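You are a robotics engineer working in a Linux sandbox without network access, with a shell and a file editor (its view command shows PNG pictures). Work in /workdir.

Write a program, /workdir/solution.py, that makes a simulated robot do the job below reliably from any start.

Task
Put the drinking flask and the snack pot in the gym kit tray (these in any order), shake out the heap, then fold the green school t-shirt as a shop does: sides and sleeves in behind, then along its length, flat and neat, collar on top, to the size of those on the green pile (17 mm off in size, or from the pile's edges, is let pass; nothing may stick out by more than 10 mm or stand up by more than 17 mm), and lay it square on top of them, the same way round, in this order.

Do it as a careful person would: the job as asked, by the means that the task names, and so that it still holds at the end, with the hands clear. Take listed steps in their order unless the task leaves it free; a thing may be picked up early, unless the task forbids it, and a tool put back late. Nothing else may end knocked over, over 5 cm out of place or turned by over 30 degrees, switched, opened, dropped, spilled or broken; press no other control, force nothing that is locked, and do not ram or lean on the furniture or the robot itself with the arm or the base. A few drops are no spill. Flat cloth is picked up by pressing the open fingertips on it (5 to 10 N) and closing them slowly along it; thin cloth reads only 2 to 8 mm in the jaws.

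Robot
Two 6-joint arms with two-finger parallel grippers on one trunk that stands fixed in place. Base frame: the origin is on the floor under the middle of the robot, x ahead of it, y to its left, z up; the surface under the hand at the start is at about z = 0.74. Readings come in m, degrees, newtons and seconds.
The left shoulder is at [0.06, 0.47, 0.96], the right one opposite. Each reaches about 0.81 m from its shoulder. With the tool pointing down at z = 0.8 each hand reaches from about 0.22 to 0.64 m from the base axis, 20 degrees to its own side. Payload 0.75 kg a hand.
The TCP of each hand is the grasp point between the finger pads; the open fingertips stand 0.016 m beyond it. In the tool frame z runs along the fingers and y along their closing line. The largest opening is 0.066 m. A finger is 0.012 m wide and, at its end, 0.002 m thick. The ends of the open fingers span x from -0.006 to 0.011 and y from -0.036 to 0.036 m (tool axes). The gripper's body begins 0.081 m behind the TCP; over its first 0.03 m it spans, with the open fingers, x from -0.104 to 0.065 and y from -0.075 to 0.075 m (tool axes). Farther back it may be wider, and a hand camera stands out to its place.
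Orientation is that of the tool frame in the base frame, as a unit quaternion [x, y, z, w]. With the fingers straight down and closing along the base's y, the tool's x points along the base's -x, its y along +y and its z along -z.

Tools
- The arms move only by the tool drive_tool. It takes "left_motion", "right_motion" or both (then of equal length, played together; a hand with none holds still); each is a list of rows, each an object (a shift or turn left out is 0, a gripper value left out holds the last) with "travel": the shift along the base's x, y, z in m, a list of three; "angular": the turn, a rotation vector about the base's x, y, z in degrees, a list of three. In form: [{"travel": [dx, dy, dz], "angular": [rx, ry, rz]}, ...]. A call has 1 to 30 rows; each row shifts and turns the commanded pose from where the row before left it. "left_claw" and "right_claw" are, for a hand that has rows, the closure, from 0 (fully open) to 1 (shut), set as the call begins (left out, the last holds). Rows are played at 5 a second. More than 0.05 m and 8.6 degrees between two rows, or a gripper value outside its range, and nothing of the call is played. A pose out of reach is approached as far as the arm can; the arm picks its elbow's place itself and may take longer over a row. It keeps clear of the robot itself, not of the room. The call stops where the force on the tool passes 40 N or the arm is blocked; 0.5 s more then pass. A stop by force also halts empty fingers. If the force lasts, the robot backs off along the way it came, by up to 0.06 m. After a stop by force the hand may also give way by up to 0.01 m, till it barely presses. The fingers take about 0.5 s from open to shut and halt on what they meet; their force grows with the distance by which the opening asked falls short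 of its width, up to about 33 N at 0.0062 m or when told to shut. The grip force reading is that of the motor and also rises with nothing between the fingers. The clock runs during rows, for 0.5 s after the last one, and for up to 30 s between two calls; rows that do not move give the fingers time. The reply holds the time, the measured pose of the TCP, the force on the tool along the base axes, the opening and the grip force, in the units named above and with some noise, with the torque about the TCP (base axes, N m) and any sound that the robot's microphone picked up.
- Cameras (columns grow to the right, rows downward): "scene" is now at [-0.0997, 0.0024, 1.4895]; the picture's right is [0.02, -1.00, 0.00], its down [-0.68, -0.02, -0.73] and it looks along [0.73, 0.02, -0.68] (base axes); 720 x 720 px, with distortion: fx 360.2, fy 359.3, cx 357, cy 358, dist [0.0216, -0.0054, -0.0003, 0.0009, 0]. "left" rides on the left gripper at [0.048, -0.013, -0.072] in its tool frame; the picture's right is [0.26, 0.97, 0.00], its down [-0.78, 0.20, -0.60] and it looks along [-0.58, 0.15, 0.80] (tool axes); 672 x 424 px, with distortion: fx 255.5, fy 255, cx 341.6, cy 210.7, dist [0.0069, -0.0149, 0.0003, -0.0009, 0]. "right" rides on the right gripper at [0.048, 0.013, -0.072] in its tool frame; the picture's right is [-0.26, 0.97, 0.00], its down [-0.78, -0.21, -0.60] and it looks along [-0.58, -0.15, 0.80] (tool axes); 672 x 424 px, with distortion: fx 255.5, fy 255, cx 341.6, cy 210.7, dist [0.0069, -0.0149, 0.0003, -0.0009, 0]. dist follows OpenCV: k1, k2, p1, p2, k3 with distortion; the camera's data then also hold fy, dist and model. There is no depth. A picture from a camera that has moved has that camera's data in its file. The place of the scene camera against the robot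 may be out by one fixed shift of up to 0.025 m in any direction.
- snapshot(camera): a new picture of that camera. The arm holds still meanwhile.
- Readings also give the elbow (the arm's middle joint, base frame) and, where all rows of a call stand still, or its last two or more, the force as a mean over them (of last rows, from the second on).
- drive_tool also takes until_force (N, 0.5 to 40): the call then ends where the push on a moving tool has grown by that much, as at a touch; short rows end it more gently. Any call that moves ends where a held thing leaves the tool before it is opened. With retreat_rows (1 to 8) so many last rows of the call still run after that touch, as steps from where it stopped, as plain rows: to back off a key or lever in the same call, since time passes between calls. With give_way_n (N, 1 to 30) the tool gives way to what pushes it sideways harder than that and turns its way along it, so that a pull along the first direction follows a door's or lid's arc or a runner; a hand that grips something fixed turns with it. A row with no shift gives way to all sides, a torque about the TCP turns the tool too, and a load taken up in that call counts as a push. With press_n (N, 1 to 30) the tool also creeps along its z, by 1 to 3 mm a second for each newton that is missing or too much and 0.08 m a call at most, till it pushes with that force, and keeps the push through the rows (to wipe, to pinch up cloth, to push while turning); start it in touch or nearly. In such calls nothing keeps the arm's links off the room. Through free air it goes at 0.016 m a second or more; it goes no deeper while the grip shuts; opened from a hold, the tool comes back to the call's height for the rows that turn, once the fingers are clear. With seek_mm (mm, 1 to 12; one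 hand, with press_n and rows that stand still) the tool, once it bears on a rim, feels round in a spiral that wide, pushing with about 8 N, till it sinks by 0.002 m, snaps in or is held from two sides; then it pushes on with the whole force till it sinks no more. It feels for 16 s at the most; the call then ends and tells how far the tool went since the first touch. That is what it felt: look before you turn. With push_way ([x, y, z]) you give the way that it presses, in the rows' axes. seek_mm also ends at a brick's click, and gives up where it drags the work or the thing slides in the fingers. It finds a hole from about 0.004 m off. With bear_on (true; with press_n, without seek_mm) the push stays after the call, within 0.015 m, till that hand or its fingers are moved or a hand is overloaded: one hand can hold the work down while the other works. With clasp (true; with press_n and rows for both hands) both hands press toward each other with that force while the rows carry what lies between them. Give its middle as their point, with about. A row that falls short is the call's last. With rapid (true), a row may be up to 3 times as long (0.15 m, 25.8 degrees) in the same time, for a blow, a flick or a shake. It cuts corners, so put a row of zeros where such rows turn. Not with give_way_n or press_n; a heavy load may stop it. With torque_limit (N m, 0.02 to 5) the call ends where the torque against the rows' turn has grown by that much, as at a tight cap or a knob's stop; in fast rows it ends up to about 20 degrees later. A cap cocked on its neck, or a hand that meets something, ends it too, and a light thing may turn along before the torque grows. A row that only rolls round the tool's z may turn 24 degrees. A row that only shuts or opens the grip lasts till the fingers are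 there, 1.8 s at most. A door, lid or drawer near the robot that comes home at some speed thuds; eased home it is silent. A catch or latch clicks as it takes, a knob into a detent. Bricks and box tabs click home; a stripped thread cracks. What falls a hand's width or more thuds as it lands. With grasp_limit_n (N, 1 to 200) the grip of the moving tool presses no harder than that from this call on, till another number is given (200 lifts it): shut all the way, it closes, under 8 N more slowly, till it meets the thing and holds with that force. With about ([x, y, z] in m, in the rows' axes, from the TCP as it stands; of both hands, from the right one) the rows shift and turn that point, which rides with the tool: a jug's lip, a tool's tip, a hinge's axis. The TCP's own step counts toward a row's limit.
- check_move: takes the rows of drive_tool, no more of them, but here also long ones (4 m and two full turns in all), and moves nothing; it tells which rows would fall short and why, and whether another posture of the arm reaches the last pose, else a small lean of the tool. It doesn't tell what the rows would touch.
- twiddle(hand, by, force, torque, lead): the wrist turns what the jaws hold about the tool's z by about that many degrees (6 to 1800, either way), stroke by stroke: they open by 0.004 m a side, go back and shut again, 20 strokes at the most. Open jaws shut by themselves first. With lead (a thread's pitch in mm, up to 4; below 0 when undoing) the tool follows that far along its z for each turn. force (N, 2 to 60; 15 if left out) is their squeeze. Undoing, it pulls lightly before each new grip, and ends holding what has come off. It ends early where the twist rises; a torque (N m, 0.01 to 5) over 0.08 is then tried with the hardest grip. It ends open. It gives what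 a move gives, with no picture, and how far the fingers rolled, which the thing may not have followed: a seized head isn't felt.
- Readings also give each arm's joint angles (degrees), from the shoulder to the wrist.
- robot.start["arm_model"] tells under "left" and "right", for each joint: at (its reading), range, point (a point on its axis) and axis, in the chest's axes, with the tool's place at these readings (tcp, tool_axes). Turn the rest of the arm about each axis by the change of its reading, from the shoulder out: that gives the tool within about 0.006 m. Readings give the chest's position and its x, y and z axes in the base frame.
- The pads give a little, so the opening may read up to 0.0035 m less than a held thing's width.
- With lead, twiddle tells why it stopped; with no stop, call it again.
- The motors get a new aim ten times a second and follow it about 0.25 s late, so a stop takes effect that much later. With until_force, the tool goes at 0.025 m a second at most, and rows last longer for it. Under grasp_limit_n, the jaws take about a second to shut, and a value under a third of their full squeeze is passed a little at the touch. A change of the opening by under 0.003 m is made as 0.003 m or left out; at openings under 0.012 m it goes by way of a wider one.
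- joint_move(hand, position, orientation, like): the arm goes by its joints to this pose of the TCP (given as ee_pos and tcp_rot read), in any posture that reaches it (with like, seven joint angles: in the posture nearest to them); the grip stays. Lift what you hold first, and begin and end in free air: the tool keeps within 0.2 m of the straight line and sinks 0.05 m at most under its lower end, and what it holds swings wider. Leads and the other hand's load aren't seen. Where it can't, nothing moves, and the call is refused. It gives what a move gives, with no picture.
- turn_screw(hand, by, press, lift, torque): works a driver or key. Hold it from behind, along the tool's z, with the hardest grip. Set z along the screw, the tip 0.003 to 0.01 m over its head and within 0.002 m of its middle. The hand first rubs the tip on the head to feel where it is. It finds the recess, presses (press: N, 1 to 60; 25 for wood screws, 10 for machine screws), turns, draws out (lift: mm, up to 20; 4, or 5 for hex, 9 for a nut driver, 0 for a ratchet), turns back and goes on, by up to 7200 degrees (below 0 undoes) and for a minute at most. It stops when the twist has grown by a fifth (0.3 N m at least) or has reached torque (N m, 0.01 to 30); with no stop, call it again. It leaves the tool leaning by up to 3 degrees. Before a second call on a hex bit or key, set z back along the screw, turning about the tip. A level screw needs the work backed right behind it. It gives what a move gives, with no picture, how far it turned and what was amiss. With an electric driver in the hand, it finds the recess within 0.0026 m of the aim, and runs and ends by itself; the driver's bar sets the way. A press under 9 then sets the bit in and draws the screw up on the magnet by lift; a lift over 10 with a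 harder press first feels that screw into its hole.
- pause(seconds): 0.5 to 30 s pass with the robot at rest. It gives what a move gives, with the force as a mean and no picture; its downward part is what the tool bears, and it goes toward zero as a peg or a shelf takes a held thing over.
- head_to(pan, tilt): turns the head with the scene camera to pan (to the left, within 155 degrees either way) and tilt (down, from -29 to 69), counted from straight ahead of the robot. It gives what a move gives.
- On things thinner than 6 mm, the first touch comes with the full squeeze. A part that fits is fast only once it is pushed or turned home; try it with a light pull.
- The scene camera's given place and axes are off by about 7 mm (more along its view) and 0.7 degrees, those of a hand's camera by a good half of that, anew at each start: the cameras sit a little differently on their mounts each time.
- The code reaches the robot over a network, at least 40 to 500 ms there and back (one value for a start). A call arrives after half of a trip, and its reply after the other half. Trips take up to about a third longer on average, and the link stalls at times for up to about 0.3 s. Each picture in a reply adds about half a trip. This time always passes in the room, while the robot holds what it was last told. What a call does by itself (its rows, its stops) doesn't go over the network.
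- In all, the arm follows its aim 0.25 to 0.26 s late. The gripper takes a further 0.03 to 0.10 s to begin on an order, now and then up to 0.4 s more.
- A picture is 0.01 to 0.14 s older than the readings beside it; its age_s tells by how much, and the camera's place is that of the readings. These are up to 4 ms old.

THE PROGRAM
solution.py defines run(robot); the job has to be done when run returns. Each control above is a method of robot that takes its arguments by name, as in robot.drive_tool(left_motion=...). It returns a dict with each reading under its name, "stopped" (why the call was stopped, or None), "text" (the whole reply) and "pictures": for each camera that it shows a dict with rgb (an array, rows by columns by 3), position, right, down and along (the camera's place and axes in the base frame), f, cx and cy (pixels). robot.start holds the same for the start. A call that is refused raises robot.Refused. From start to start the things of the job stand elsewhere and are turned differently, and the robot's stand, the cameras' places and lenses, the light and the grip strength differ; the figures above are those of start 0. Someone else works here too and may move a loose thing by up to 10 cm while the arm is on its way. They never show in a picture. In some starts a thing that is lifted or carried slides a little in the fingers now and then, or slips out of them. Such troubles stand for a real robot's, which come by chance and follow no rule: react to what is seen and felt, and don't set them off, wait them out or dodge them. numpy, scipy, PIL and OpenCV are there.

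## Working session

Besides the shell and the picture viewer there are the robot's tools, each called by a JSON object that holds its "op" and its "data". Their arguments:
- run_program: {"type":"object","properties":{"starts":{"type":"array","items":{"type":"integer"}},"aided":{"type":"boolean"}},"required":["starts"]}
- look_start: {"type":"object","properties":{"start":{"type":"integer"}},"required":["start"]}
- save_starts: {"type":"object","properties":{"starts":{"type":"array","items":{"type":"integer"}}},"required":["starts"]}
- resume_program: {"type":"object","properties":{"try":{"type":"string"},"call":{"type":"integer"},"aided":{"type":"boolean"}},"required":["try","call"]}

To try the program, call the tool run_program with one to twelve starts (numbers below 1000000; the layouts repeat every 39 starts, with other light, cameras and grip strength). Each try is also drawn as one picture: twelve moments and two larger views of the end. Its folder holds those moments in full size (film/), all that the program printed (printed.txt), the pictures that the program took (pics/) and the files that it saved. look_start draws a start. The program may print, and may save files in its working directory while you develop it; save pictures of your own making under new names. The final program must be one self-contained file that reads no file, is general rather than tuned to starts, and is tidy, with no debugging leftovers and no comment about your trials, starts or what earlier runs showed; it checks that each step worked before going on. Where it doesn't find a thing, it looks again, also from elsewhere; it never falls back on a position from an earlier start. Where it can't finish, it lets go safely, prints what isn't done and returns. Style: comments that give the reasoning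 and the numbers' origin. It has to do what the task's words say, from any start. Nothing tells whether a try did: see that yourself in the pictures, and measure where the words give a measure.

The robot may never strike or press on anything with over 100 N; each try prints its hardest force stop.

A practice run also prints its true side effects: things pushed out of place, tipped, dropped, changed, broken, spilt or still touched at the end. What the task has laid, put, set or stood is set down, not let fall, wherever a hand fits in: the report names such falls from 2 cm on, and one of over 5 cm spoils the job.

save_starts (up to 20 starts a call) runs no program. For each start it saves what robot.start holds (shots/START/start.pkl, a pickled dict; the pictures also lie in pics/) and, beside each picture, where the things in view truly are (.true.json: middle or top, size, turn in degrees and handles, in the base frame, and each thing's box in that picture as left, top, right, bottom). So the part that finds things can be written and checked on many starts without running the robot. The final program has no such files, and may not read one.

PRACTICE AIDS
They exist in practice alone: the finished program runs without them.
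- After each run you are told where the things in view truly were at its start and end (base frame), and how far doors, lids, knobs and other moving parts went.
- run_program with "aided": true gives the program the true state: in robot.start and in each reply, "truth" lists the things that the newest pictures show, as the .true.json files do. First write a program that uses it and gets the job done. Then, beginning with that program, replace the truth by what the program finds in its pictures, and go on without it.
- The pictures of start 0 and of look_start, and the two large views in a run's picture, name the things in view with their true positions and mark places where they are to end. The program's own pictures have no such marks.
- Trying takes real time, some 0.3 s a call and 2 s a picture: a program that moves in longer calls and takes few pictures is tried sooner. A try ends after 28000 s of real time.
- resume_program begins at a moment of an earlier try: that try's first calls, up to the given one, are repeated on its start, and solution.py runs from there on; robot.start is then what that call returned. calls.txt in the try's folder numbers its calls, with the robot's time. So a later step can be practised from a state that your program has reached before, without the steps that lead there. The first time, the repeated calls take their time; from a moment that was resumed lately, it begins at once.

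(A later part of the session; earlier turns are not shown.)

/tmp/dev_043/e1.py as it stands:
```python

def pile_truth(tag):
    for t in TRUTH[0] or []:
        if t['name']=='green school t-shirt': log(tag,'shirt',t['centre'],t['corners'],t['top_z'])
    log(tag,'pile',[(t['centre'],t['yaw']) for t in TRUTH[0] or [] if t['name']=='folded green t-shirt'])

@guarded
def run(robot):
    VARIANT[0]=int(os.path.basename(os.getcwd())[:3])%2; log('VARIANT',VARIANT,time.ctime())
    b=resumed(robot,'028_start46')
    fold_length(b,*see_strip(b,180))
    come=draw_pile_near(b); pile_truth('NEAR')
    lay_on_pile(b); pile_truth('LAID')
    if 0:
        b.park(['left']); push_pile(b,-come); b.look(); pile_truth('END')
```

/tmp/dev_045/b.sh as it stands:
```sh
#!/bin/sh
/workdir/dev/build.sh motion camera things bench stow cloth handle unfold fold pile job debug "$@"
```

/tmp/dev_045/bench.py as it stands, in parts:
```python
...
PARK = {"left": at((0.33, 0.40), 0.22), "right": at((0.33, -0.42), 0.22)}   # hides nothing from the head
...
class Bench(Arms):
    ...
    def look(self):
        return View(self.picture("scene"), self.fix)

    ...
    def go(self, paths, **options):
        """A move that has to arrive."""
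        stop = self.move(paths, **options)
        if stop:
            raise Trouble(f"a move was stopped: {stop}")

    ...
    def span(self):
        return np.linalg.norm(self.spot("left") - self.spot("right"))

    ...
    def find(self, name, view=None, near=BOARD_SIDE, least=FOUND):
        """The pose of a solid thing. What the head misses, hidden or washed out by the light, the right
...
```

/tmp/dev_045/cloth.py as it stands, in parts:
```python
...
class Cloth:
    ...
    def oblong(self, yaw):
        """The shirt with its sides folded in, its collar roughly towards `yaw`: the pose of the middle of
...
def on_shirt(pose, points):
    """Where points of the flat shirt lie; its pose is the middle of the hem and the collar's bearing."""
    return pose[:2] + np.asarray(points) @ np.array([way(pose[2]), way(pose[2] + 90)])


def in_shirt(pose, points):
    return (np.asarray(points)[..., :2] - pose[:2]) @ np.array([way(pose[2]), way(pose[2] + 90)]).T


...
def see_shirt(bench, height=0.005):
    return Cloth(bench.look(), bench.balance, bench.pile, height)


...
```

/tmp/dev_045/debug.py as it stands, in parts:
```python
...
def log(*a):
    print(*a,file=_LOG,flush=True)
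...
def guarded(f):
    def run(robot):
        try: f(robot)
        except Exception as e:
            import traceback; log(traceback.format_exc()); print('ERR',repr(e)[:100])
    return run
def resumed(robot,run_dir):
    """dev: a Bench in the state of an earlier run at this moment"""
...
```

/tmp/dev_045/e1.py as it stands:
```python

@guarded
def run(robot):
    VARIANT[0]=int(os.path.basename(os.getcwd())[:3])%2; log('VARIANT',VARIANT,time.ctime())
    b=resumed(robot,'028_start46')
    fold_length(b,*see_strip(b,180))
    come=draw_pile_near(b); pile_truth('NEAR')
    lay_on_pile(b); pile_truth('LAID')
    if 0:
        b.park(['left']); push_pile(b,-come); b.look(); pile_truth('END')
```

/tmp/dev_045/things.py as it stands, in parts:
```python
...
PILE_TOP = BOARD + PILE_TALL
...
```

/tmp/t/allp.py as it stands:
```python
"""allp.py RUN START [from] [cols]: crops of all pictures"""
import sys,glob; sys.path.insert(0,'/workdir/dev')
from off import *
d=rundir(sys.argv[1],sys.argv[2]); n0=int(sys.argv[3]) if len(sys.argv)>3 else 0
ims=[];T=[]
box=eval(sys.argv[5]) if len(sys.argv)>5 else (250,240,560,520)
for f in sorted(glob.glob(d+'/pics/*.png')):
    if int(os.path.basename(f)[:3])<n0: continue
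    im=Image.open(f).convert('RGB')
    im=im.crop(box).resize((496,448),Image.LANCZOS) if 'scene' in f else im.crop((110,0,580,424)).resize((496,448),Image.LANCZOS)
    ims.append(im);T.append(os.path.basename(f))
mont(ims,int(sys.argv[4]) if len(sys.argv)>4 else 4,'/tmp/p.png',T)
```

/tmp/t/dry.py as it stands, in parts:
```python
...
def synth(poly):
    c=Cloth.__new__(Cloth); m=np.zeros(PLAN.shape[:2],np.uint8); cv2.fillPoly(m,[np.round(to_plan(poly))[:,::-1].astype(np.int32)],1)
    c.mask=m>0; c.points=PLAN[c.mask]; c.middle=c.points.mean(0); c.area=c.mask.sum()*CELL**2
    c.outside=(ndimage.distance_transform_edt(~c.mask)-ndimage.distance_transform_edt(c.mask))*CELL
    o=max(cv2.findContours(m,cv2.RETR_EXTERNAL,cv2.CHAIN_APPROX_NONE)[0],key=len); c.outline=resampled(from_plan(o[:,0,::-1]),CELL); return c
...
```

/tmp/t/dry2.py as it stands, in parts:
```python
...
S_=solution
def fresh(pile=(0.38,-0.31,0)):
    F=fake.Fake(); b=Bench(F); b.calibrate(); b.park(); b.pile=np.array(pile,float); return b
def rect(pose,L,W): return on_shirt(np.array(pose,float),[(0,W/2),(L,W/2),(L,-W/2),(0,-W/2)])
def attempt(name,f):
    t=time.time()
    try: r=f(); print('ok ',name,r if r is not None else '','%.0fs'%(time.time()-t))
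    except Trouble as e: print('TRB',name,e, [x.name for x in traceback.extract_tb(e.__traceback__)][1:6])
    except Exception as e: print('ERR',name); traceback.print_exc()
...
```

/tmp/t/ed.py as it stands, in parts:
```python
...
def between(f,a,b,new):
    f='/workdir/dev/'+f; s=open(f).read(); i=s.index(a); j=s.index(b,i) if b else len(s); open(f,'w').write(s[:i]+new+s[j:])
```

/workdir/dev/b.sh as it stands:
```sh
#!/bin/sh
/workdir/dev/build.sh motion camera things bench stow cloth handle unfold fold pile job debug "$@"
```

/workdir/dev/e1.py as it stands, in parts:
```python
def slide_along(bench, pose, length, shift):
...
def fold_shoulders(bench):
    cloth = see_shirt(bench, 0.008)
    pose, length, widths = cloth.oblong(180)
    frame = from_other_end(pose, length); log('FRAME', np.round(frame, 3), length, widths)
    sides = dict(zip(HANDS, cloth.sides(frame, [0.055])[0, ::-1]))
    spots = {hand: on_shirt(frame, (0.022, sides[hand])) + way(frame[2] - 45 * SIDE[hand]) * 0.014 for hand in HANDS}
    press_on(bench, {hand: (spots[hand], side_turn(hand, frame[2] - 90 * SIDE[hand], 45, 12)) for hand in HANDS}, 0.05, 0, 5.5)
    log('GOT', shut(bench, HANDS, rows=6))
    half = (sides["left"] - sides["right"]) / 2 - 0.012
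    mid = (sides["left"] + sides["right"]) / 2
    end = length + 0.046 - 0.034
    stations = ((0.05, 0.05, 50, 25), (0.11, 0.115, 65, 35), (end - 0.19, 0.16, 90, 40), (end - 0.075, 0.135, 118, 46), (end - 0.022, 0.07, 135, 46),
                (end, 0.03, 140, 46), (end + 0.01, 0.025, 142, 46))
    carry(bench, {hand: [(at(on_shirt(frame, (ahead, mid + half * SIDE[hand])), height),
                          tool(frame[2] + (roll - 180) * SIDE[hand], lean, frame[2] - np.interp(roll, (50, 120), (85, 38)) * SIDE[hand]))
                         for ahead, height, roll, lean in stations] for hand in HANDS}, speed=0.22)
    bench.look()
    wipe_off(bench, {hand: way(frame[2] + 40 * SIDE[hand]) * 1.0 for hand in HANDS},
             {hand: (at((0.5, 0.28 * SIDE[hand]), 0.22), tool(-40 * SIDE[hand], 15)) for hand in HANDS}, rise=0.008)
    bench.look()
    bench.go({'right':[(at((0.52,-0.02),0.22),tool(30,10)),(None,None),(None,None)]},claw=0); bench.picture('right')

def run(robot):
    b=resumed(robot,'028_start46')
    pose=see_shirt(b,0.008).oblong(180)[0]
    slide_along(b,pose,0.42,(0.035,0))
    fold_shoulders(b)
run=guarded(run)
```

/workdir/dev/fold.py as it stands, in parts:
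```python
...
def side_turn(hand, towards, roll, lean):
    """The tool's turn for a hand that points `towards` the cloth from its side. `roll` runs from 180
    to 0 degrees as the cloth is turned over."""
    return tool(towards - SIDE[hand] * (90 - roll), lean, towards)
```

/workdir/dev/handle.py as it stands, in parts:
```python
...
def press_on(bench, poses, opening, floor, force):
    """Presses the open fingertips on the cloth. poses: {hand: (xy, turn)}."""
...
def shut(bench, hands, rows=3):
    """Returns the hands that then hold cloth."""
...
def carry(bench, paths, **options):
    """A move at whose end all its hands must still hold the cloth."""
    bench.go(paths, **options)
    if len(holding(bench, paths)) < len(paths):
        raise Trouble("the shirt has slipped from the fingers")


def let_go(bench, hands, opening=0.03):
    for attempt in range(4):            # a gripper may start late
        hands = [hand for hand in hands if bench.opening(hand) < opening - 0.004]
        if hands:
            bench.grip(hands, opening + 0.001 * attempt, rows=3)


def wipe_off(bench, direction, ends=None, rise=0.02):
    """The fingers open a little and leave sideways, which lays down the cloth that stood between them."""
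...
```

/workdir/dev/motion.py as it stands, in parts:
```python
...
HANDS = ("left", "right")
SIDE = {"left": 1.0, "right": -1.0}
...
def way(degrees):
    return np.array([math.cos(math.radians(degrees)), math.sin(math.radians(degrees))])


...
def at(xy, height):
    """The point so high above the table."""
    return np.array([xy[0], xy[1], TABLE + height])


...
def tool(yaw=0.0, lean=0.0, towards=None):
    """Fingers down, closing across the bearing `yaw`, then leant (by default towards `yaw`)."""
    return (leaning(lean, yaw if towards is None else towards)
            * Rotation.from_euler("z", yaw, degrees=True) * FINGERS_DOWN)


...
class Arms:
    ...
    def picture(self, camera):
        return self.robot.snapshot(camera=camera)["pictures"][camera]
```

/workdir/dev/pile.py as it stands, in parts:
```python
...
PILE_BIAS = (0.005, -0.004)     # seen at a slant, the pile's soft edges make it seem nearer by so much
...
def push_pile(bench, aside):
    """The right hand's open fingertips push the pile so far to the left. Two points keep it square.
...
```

View /tmp/p1.png

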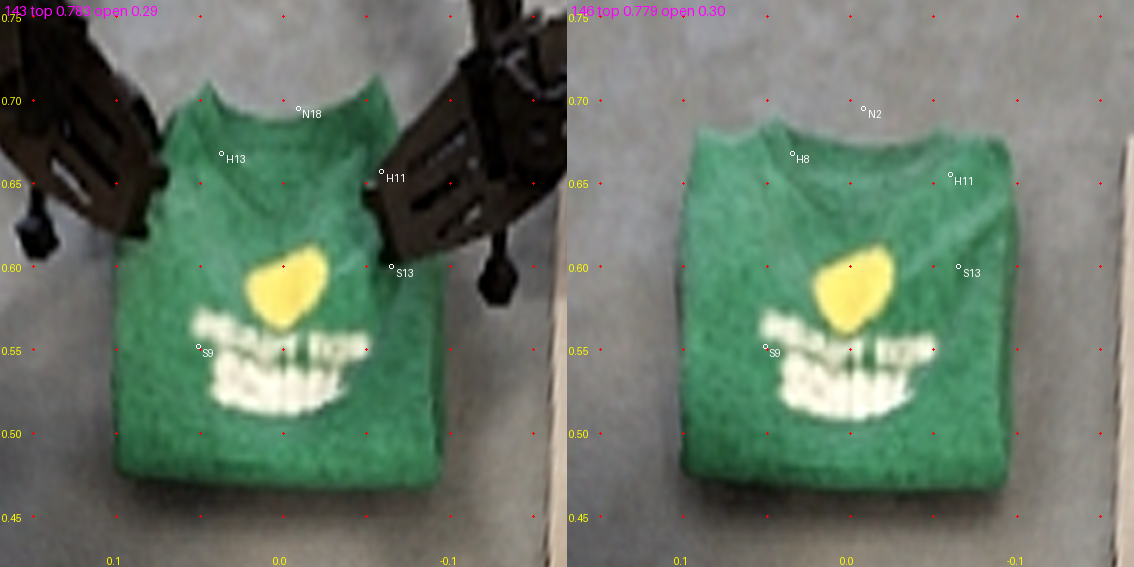

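View /workdir/runs/048_start46/film.png

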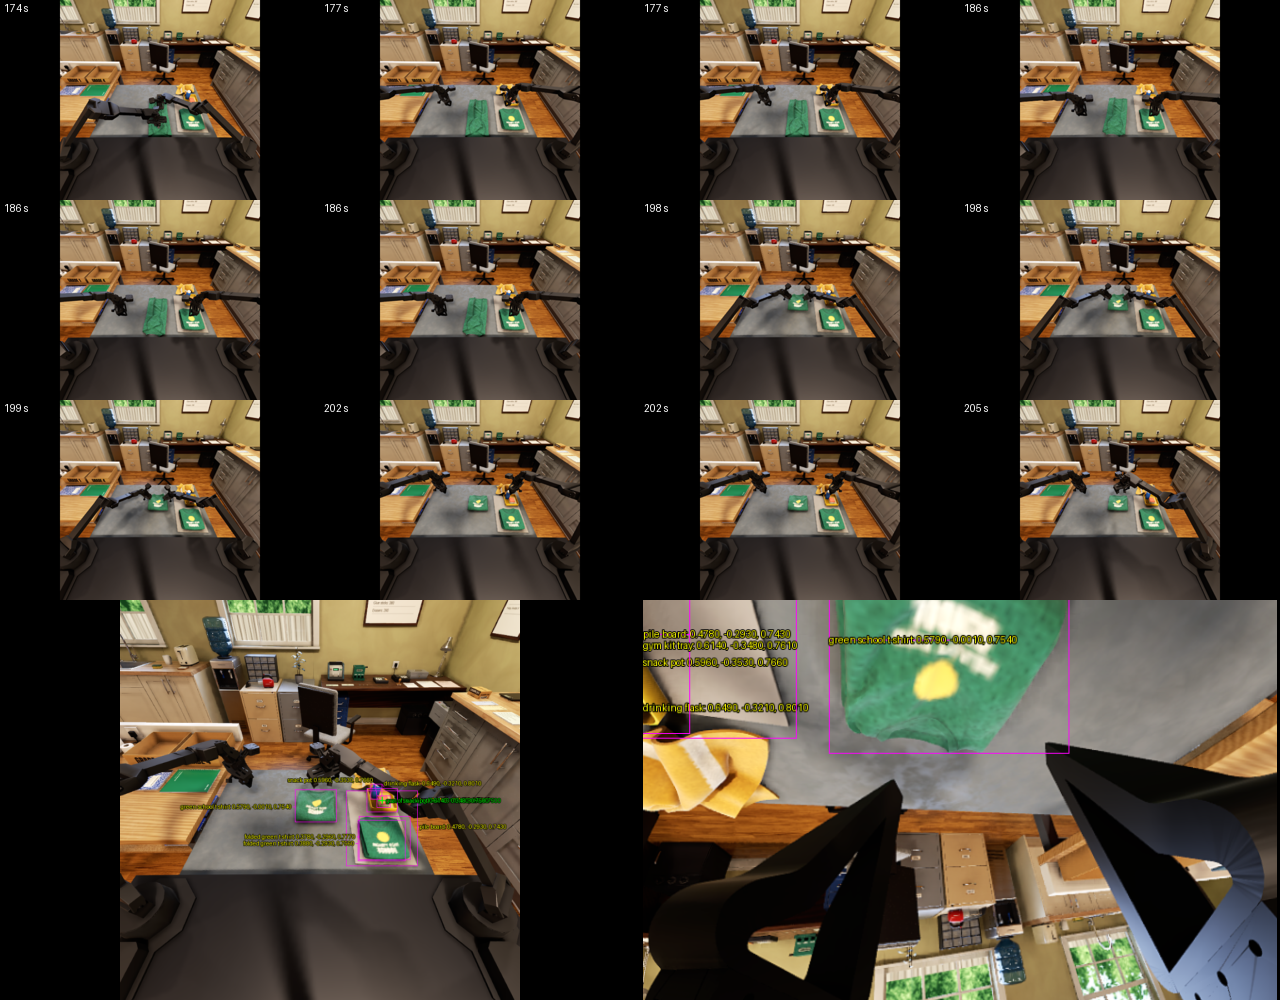

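```bash
cd /tmp/t; python3 - <<'E'
exec(open('/tmp/t/ed.py').read())
between('e1.py',"    bench.look()\n    wipe_off",None,'''    wipe_off(bench, {hand: way(frame[2] + 40 * SIDE[hand]) * 1.0 for hand in HANDS},
             {hand: (PARK[hand], tool(-20 * SIDE[hand])) for hand in HANDS}, rise=0.008)

def drag_onto(bench):
    cloth = see_shirt(bench, 0.012)
    pose, length, widths = cloth.oblong(0); log('PACKET', np.round(pose, 3), round(length, 3), np.round(widths, 3))
    sides = dict(zip(HANDS, cloth.sides(pose, [0.035])[0, ::-1]))
    spots = {hand: on_shirt(pose, (0.004, sides[hand])) + way(pose[2] - 45 * SIDE[hand]) * 0.02 for hand in HANDS}
    press_on(bench, {hand: (spots[hand], side_turn(hand, pose[2] - 70 * SIDE[hand], 25, 15)) for hand in HANDS}, 0.054, 0.003, 5)
    log('GOT', shut(bench, HANDS, rows=6)); bench.look()
    start = (bench.spot("left") + bench.spot("right")) / 2
    half = bench.span() / 2 + 0.004
    inset = in_shirt(pose, start)[0]
    end = np.r_[on_shirt(bench.pile, (inset - length / 2, 0)) + PILE_BIAS, bench.pile[2]]
    log('END', np.round(end, 3), 'inset', inset, 'half', half)
    def hands_at(xy, yaw, height):
        out = {}
        for hand in HANDS:
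            spot = xy + way(yaw + 90) * half * SIDE[hand]
            out[hand] = (at(spot, height), side_turn(hand, yaw - 70 * SIDE[hand], 25, 22))
        return out
    def follow(steps, speed):
        carry(bench, {hand: [hands_at(*step)[hand] for step in steps] for hand in HANDS}, speed=speed)
    far = on_shirt(end, (0.18, -0.01))
    top = PILE_TOP + 0.045
    follow([(start, pose[2], 0.04), (start + (far - start) * 0.15, pose[2] + 10, top), (start + (far - start) * 0.5, pose[2] + 28, top), (far, end[2] + 38, top)], 0.1)
    bench.look()
    follow([(on_shirt(end, (0.12, -0.015)), end[2] + 18, top - 0.005)], 0.08); bench.look()
    follow([(on_shirt(end, (0.06, -0.01)), end[2] + 3, top - 0.012)], 0.08); bench.look()
    follow([(end[:2], end[2], PILE_TOP + 0.018)], 0.06); bench.look()
    let_go(bench, HANDS, 0.022)
    bench.go({hand: [(bench.aim[hand][0] + np.r_[way(end[2] + 135 * SIDE[hand]) * 0.035, h], None) for h in (0.008, 0.08)] for hand in HANDS}, speed=0.1)
    bench.go({"left": [(at((0.38, 0.1), 0.13), tool(-90, 35))], "right": [(PARK["right"] + (0, -0.1, 0), tool(0))]}, claw=0); bench.picture("left")
    bench.look(); pile_truth('LAID')
    bench.go({'right':[(at(bench.pile[:2]+(-0.02,-0.013),0.27),tool(0,-22)),(None,None),(None,None)]},claw=0); bench.picture('right')

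def run(robot):
    b=resumed(robot,'028_start46')
    pose=see_shirt(b,0.008).oblong(180)[0]
    slide_along(b,pose,0.42,(0.035,0))
    fold_shoulders(b)
    b.pile = b.find("pile", near=(b.pile, 0.13))
    push_pile(b, -0.215 - b.pile[1])
    b.pile = b.find("pile", near=(b.pile, 0.13))
    drag_onto(b)
run=guarded(run)
''')
E
/workdir/dev/b.sh e1; cat > dry6.py <<'E'
exec(open('/tmp/t/dry2.py').read().split("if __name__")[0])
def t(pile):
    b=fresh(pile)
    S_.see_shirt=lambda bench,h=0: synth(rect((0.66,0,180),0.41,0.19))
    slide_along(b,np.array([0.622,0,179]),0.42,(0.035,0)); fold_shoulders(b)
    S_.see_shirt=lambda bench,h=0: synth(rect((0.47,0,0),0.23,0.195))
    drag_onto(b)
attempt('x',lambda:t((0.37,-0.215,3)))
E
python3 dry6.py; tail -22 dry.log | cut -c1-170
```

```text
ok  x  0s
[   0| 38.0] press_on     L [0.487 0.085 0.751] e=[0 0 5] l=15 F=[0 0 1] w=54.0 R [ 0.487 -0.085  0.751] e=[0 0 5] l=15 F=[0 0 0] w=54.0 
[   0| 39.8] press        L [0.487 0.085 0.751] e=[0 0 5] l=15 F=[0 0 1] w=54.0 R [ 0.487 -0.085  0.751] e=[0 0 5] l=15 F=[0 0 0] w=54.0 
[   0| 41.8] grip         L [0.487 0.085 0.751] e=[0 0 4] l=15 F=[0 0 1] w=3.0 R [ 0.487 -0.085  0.751] e=[0 0 4] l=15 F=[0 0 0] w=3.0 
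GOT ['left', 'right']
  pic ?
END [ 0.278 -0.224  3.   ] inset 0.01814213562373096 half 0.08885786437626915
[   0| 46.2] drag_onto    L [ 0.4   -0.158  0.837] e=[0 0 4] l=39 F=[0 0 1] w=3.0 R [ 0.516 -0.292  0.837] e=[0 0 4] l=23 F=[0 0 0] w=3.0 
  pic ?
[   0| 48.2] drag_onto    L [ 0.367 -0.15   0.832] e=[0 0 4] l=30 F=[0 0 1] w=3.0 R [ 0.43  -0.316  0.832] e=[0 0 4] l=22 F=[0 0 0] w=3.0 
  pic ?
[   0| 50.2] drag_onto    L [ 0.329 -0.143  0.825] e=[0 0 4] l=23 F=[0 0 1] w=3.0 R [ 0.348 -0.319  0.825] e=[0 0 4] l=22 F=[0 0 0] w=3.0 
  pic ?
[   0| 52.2] drag_onto    L [ 0.273 -0.135  0.81 ] e=[0 0 4] l=22 F=[0 0 1] w=3.0 R [ 0.282 -0.313  0.81 ] e=[0 0 4] l=22 F=[0 0 0] w=3.0 
  pic ?
[   0| 53.6] grip         L [ 0.273 -0.135  0.809] e=[0 0 4] l=22 F=[0 0 1] w=22.0 R [ 0.282 -0.313  0.809] e=[0 0 4] l=22 F=[0 0 0] w=22.0 
[   0| 55.6] drag_onto    L [ 0.247 -0.112  0.889] e=[0 0 4] l=22 F=[0 0 1] w=22.0 R [ 0.259 -0.339  0.889] e=[0 0 4] l=22 F=[0 0 0] w=22.0 
[   0| 59.8] drag_onto    L [0.38  0.1   0.874] e=[0 0 4] l=35 F=[0 0 1] w=66.0 R [ 0.33  -0.52   0.964] e=[0 0 4] l=0 F=[0 0 0] w=66.0 
  pic ?
  pic ?
LAID pile []
[   1| 62.4] drag_onto    R [ 0.35  -0.228  1.014] e=[0 0 4] l=22 F=[0 0 0] w=66.0 
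  pic ?
```

```bash
cd /workdir; cat dev/e1.py; wc -l dev/*.py
```

```text
def slide_along(bench, pose, length, shift):
    mid = on_shirt(pose, (length / 2, 0))
    def hands_at(share, heights):
        spots = {hand: mid + np.array(shift) * share + way(pose[2]) * length * 0.27 * SIDE[hand] for hand in HANDS}
        return {hand: (at(spots[hand], heights[hand]), tool(pose[2] - 135 - 50 * SIDE[hand], 10, outwards(hand, spots[hand]))) for hand in HANDS}
    above, low = (hands_at(0, dict.fromkeys(HANDS, height)) for height in (0.1, 0.04))
    bench.go({hand: [above[hand], low[hand]] for hand in HANDS}, claw=1)
    bench.move({hand: [(at(low[hand][0], 0.014) - bench.lag(hand), None)] for hand in HANDS}, speed=0.06)
    bench.press(HANDS, SLIDE, rows=4)
    step = hands_at(1, {hand: bench.aim[hand][0][2] - TABLE for hand in HANDS})
    bench.go({hand: [step[hand]] for hand in HANDS}, speed=0.09, press_n=SLIDE, push_way=[0, 0, -1])
    bench.go({hand: [(bench.aim[hand][0] + UP * 0.09, None), (at((0.34, 0.24 * SIDE[hand]), 0.15), tool(-70 * SIDE[hand], 15))]
              for hand in HANDS}, claw=closure(PINCH))

def fold_shoulders(bench):
    cloth = see_shirt(bench, 0.008)
    pose, length, widths = cloth.oblong(180)
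    frame = from_other_end(pose, length); log('FRAME', np.round(frame, 3), length, widths)
    sides = dict(zip(HANDS, cloth.sides(frame, [0.055])[0, ::-1]))
    spots = {hand: on_shirt(frame, (0.022, sides[hand])) + way(frame[2] - 45 * SIDE[hand]) * 0.014 for hand in HANDS}
    press_on(bench, {hand: (spots[hand], side_turn(hand, frame[2] - 90 * SIDE[hand], 45, 12)) for hand in HANDS}, 0.05, 0, 5.5)
    log('GOT', shut(bench, HANDS, rows=6))
    half = (sides["left"] - sides["right"]) / 2 - 0.012
    mid = (sides["left"] + sides["right"]) / 2
    end = length + 0.046 - 0.034
    stations = ((0.05, 0.05, 50, 25), (0.11, 0.115, 65, 35), (end - 0.19, 0.16, 90, 40), (end - 0.075, 0.135, 118, 46), (end - 0.022, 0.07, 135, 46),
                (end, 0.03, 140, 46), (end + 0.01, 0.025, 142, 46))
    carry(bench, {hand: [(at(on_shirt(frame, (ahead, mid + half * SIDE[hand])), height),
                          tool(frame[2] + (roll - 180) * SIDE[hand], lean, frame[2] - np.interp(roll, (50, 120), (85, 38)) * SIDE[hand]))
                         for ahead, height, roll, lean in stations] for hand in HANDS}, speed=0.22)
    wipe_off(bench, {hand: way(frame[2] + 40 * SIDE[hand]) * 1.0 for hand in HANDS},
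             {hand: (PARK[hand], tool(-20 * SIDE[hand])) for hand in HANDS}, rise=0.008)

def drag_onto(bench):
    cloth = see_shirt(bench, 0.012)
    pose, length, widths = cloth.oblong(0); log('PACKET', np.round(pose, 3), round(length, 3), np.round(widths, 3))
    sides = dict(zip(HANDS, cloth.sides(pose, [0.035])[0, ::-1]))
    spots = {hand: on_shirt(pose, (0.004, sides[hand])) + way(pose[2] - 45 * SIDE[hand]) * 0.02 for hand in HANDS}
    press_on(bench, {hand: (spots[hand], side_turn(hand, pose[2] - 70 * SIDE[hand], 25, 15)) for hand in HANDS}, 0.054, 0.003, 5)
    log('GOT', shut(bench, HANDS, rows=6)); bench.look()
    start = (bench.spot("left") + bench.spot("right")) / 2
    half = bench.span() / 2 + 0.004
    inset = in_shirt(pose, start)[0]
    end = np.r_[on_shirt(bench.pile, (inset - length / 2, 0)) + PILE_BIAS, bench.pile[2]]
    log('END', np.round(end, 3), 'inset', inset, 'half', half)
    def hands_at(xy, yaw, height):
        out = {}
        for hand in HANDS:
            spot = xy + way(yaw + 90) * half * SIDE[hand]
            out[hand] = (at(spot, height), side_turn(hand, yaw - 70 * SIDE[hand], 25, 22))
        return out
    def follow(steps, speed):
        carry(bench, {hand: [hands_at(*step)[hand] for step in steps] for hand in HANDS}, speed=speed)
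    far = on_shirt(end, (0.18, -0.01))
    top = PILE_TOP + 0.045
    follow([(start, pose[2], 0.04), (start + (far - start) * 0.15, pose[2] + 10, top), (start + (far - start) * 0.5, pose[2] + 28, top), (far, end[2] + 38, top)], 0.1)
    bench.look()
    follow([(on_shirt(end, (0.12, -0.015)), end[2] + 18, top - 0.005)], 0.08); bench.look()
    follow([(on_shirt(end, (0.06, -0.01)), end[2] + 3, top - 0.012)], 0.08); bench.look()
    follow([(end[:2], end[2], PILE_TOP + 0.018)], 0.06); bench.look()
    let_go(bench, HANDS, 0.022)
    bench.go({hand: [(bench.aim[hand][0] + np.r_[way(end[2] + 135 * SIDE[hand]) * 0.035, h], None) for h in (0.008, 0.08)] for hand in HANDS}, speed=0.1)
    bench.go({"left": [(at((0.38, 0.1), 0.13), tool(-90, 35))], "right": [(PARK["right"] + (0, -0.1, 0), tool(0))]}, claw=0); bench.picture("left")
    bench.look(); pile_truth('LAID')
    bench.go({'right':[(at(bench.pile[:2]+(-0.02,-0.013),0.27),tool(0,-22)),(None,None),(None,None)]},claw=0); bench.picture('right')

def run(robot):
    b=resumed(robot,'028_start46')
    pose=see_shirt(b,0.008).oblong(180)[0]
    slide_along(b,pose,0.42,(0.035,0))
    fold_shoulders(b)
    b.pile = b.find("pile", near=(b.pile, 0.13))
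    push_pile(b, -0.215 - b.pile[1])
    b.pile = b.find("pile", near=(b.pile, 0.13))
    drag_onto(b)
run=guarded(run)
   127 dev/bench.py
    23 dev/cam.py
   107 dev/camera.py
   183 dev/cloth.py
    83 dev/debug.py
    77 dev/e1.py
    24 dev/fake.py
   164 dev/fold.py
   152 dev/handle.py
    78 dev/job.py
   141 dev/lib0.py
     2 dev/m1.py
     9 dev/mont.py
   203 dev/motion.py
    27 dev/off.py
   147 dev/pile.py
    11 dev/sheet.py
   117 dev/stow.py
    25 dev/t_cal.py
    29 dev/t_col.py
    22 dev/t_th.py
   105 dev/things.py
   115 dev/unfold.py
  1971 total
```

{"op": "resume_program", "data": {"try": "028_start46", "call": 101, "aided": true}}

```text
start 46: the program ran to its end; ended at 246 s after 41 calls; force stops 0; side effects: gym pile was pushed out of place; picture: runs/049_start46/film.png
truly, at the start (base frame, m): drinking flask middle [0.66, -0.222, 0.797], turned -91.0 degrees; gym tray top [0.615, -0.348, 0.75], turned -91.0 degrees; snack pot middle [0.572, -0.22, 0.762], turned -91.0 degrees; green school t-shirt middle [0.46, 0.163, 0.774], its own corners (two of the hem, then the upper outer ends) [[0.467, 0.207, 0.741], [0.487, 0.157, 0.742], [0.469, 0.047, 0.741], [0.402, 0.203, 0.741]], the middle of its top edge [0.459, 0.133, 0.796], 18% lying open; folded green t-shirt middle [0.378, -0.295, 0.777], turned -90.0 degrees; folded green t-shirt middle [0.388, -0.293, 0.756], turned -93.0 degrees; pile board middle [0.478, -0.293, 0.743], turned -91.0 degrees; gym kit tray middle [0.615, -0.348, 0.761], turned -91.0 degrees
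truly, at the end (base frame, m): drinking flask middle [0.649, -0.321, 0.801], turned -91.0 degrees; gym tray top [0.614, -0.348, 0.75], turned -91.0 degrees; snack pot middle [0.596, -0.353, 0.766], turned -88.0 degrees; green school t-shirt middle [0.355, -0.213, 0.799], its own corners (two of the hem, then the upper outer ends) [[0.445, -0.178, 0.797], [0.435, -0.273, 0.799], [0.381, -0.275, 0.8], [0.33, -0.169, 0.796]], the middle of its top edge [0.466, -0.21, 0.789], 31% lying open; folded green t-shirt middle [0.363, -0.216, 0.777], turned -85.0 degrees; folded green t-shirt middle [0.383, -0.216, 0.756], turned -89.0 degrees; pile board middle [0.478, -0.293, 0.743], turned -91.0 degrees; gym kit tray middle [0.614, -0.348, 0.761], turned -91.0 degrees
```

```bash
cd /workdir; cat runs/049_start46/log.txt | grep -v '^\[' | head -80; python3 /tmp/t/allp.py 049 46 0 4
```

```text
resume at 176.6 ['arm_model', 'chest axes', 'chest position', 'clock']
  pic 129_scene.png [[0.627, 0.03, 0.758], [0.615, -0.049, 0.756], [0.299, 0.048, 0.753], [0.299, -0.043, 0.758]] [0.21, 0.007, 0.742] open 0.54 top 0.764
  pic 136_scene.png [[0.656, 0.039, 0.757], [0.642, -0.054, 0.756], [0.335, 0.07, 0.753], [0.326, -0.022, 0.757]] [0.244, 0.035, 0.742] open 0.53 top 0.763
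FRAME [ 0.228  0.037 -5.44 ] 0.4266689344410169 [0.19712149 0.19901354 0.19740256 0.19285068 0.19009978 0.19028976
 0.18602679]
GOT ['left', 'right']
  pic 145_scene.png [[0.665, 0.034, 0.748], [0.651, -0.058, 0.752], [0.595, -0.058, 0.754], [0.551, 0.048, 0.748]] [0.694, -0.006, 0.742] open 0.31 top 0.779
  locate pile [ 0.371 -0.285 -0.094] q=0.62 err [-7. 11.]
  pic 151_scene.png [[0.665, 0.034, 0.748], [0.651, -0.058, 0.752], [0.595, -0.058, 0.754], [0.551, 0.048, 0.748]] [0.694, -0.006, 0.742] open 0.31 top 0.779
  locate pile [ 0.365 -0.208  3.799] q=0.60 err [-3.  6.]
  pic 152_scene.png [[0.665, 0.034, 0.748], [0.651, -0.058, 0.752], [0.595, -0.058, 0.754], [0.551, 0.048, 0.748]] [0.694, -0.006, 0.742] open 0.31 top 0.779
PACKET [ 0.468  0.007 -1.526] 0.225 [0.202 0.202 0.201 0.202 0.204 0.204 0.2  ]
GOT ['left', 'right']
  pic 157_scene.png [[0.651, 0.034, 0.748], [0.636, -0.057, 0.752], [0.582, -0.059, 0.754], [0.537, 0.052, 0.748]] [0.673, 0.0, 0.742] open 0.3 top 0.775
END [ 0.275 -0.218  3.799] inset 0.017235780081017147 half 0.08359579182880907
  pic 159_scene.png [[0.525, -0.089, 0.747], [0.579, -0.161, 0.754], [0.545, -0.203, 0.763], [0.45, -0.148, 0.801]] [0.568, -0.098, 0.748] open 0.26 top 0.846
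  pic 161_scene.png [[0.519, -0.13, 0.748], [0.544, -0.221, 0.756], [0.501, -0.243, 0.778], [0.421, -0.159, 0.797]] [0.547, -0.153, 0.742] open 0.28 top 0.834
  pic 163_scene.png [[0.488, -0.168, 0.781], [0.49, -0.264, 0.788], [0.44, -0.272, 0.802], [0.378, -0.17, 0.796]] [0.504, -0.202, 0.765] open 0.27 top 0.83
  pic 165_scene.png [[0.445, -0.179, 0.798], [0.435, -0.275, 0.799], [0.381, -0.276, 0.801], [0.33, -0.169, 0.796]] [0.466, -0.212, 0.789] open 0.3 top 0.821
  pic 169_left.png
  pic 170_scene.png [[0.445, -0.178, 0.797], [0.435, -0.273, 0.799], [0.381, -0.275, 0.8], [0.33, -0.169, 0.796]] [0.466, -0.21, 0.789] open 0.31 top 0.821
LAID shirt [0.355, -0.213, 0.799] [[0.263, -0.117, 0.794], [0.258, -0.309, 0.8], [0.442, -0.319, 0.791], [0.458, -0.121, 0.811]] 0.821
LAID pile [([0.363, -0.216, 0.777], -85.0), ([0.383, -0.216, 0.756], -89.0)]
  pic 172_right.png
```

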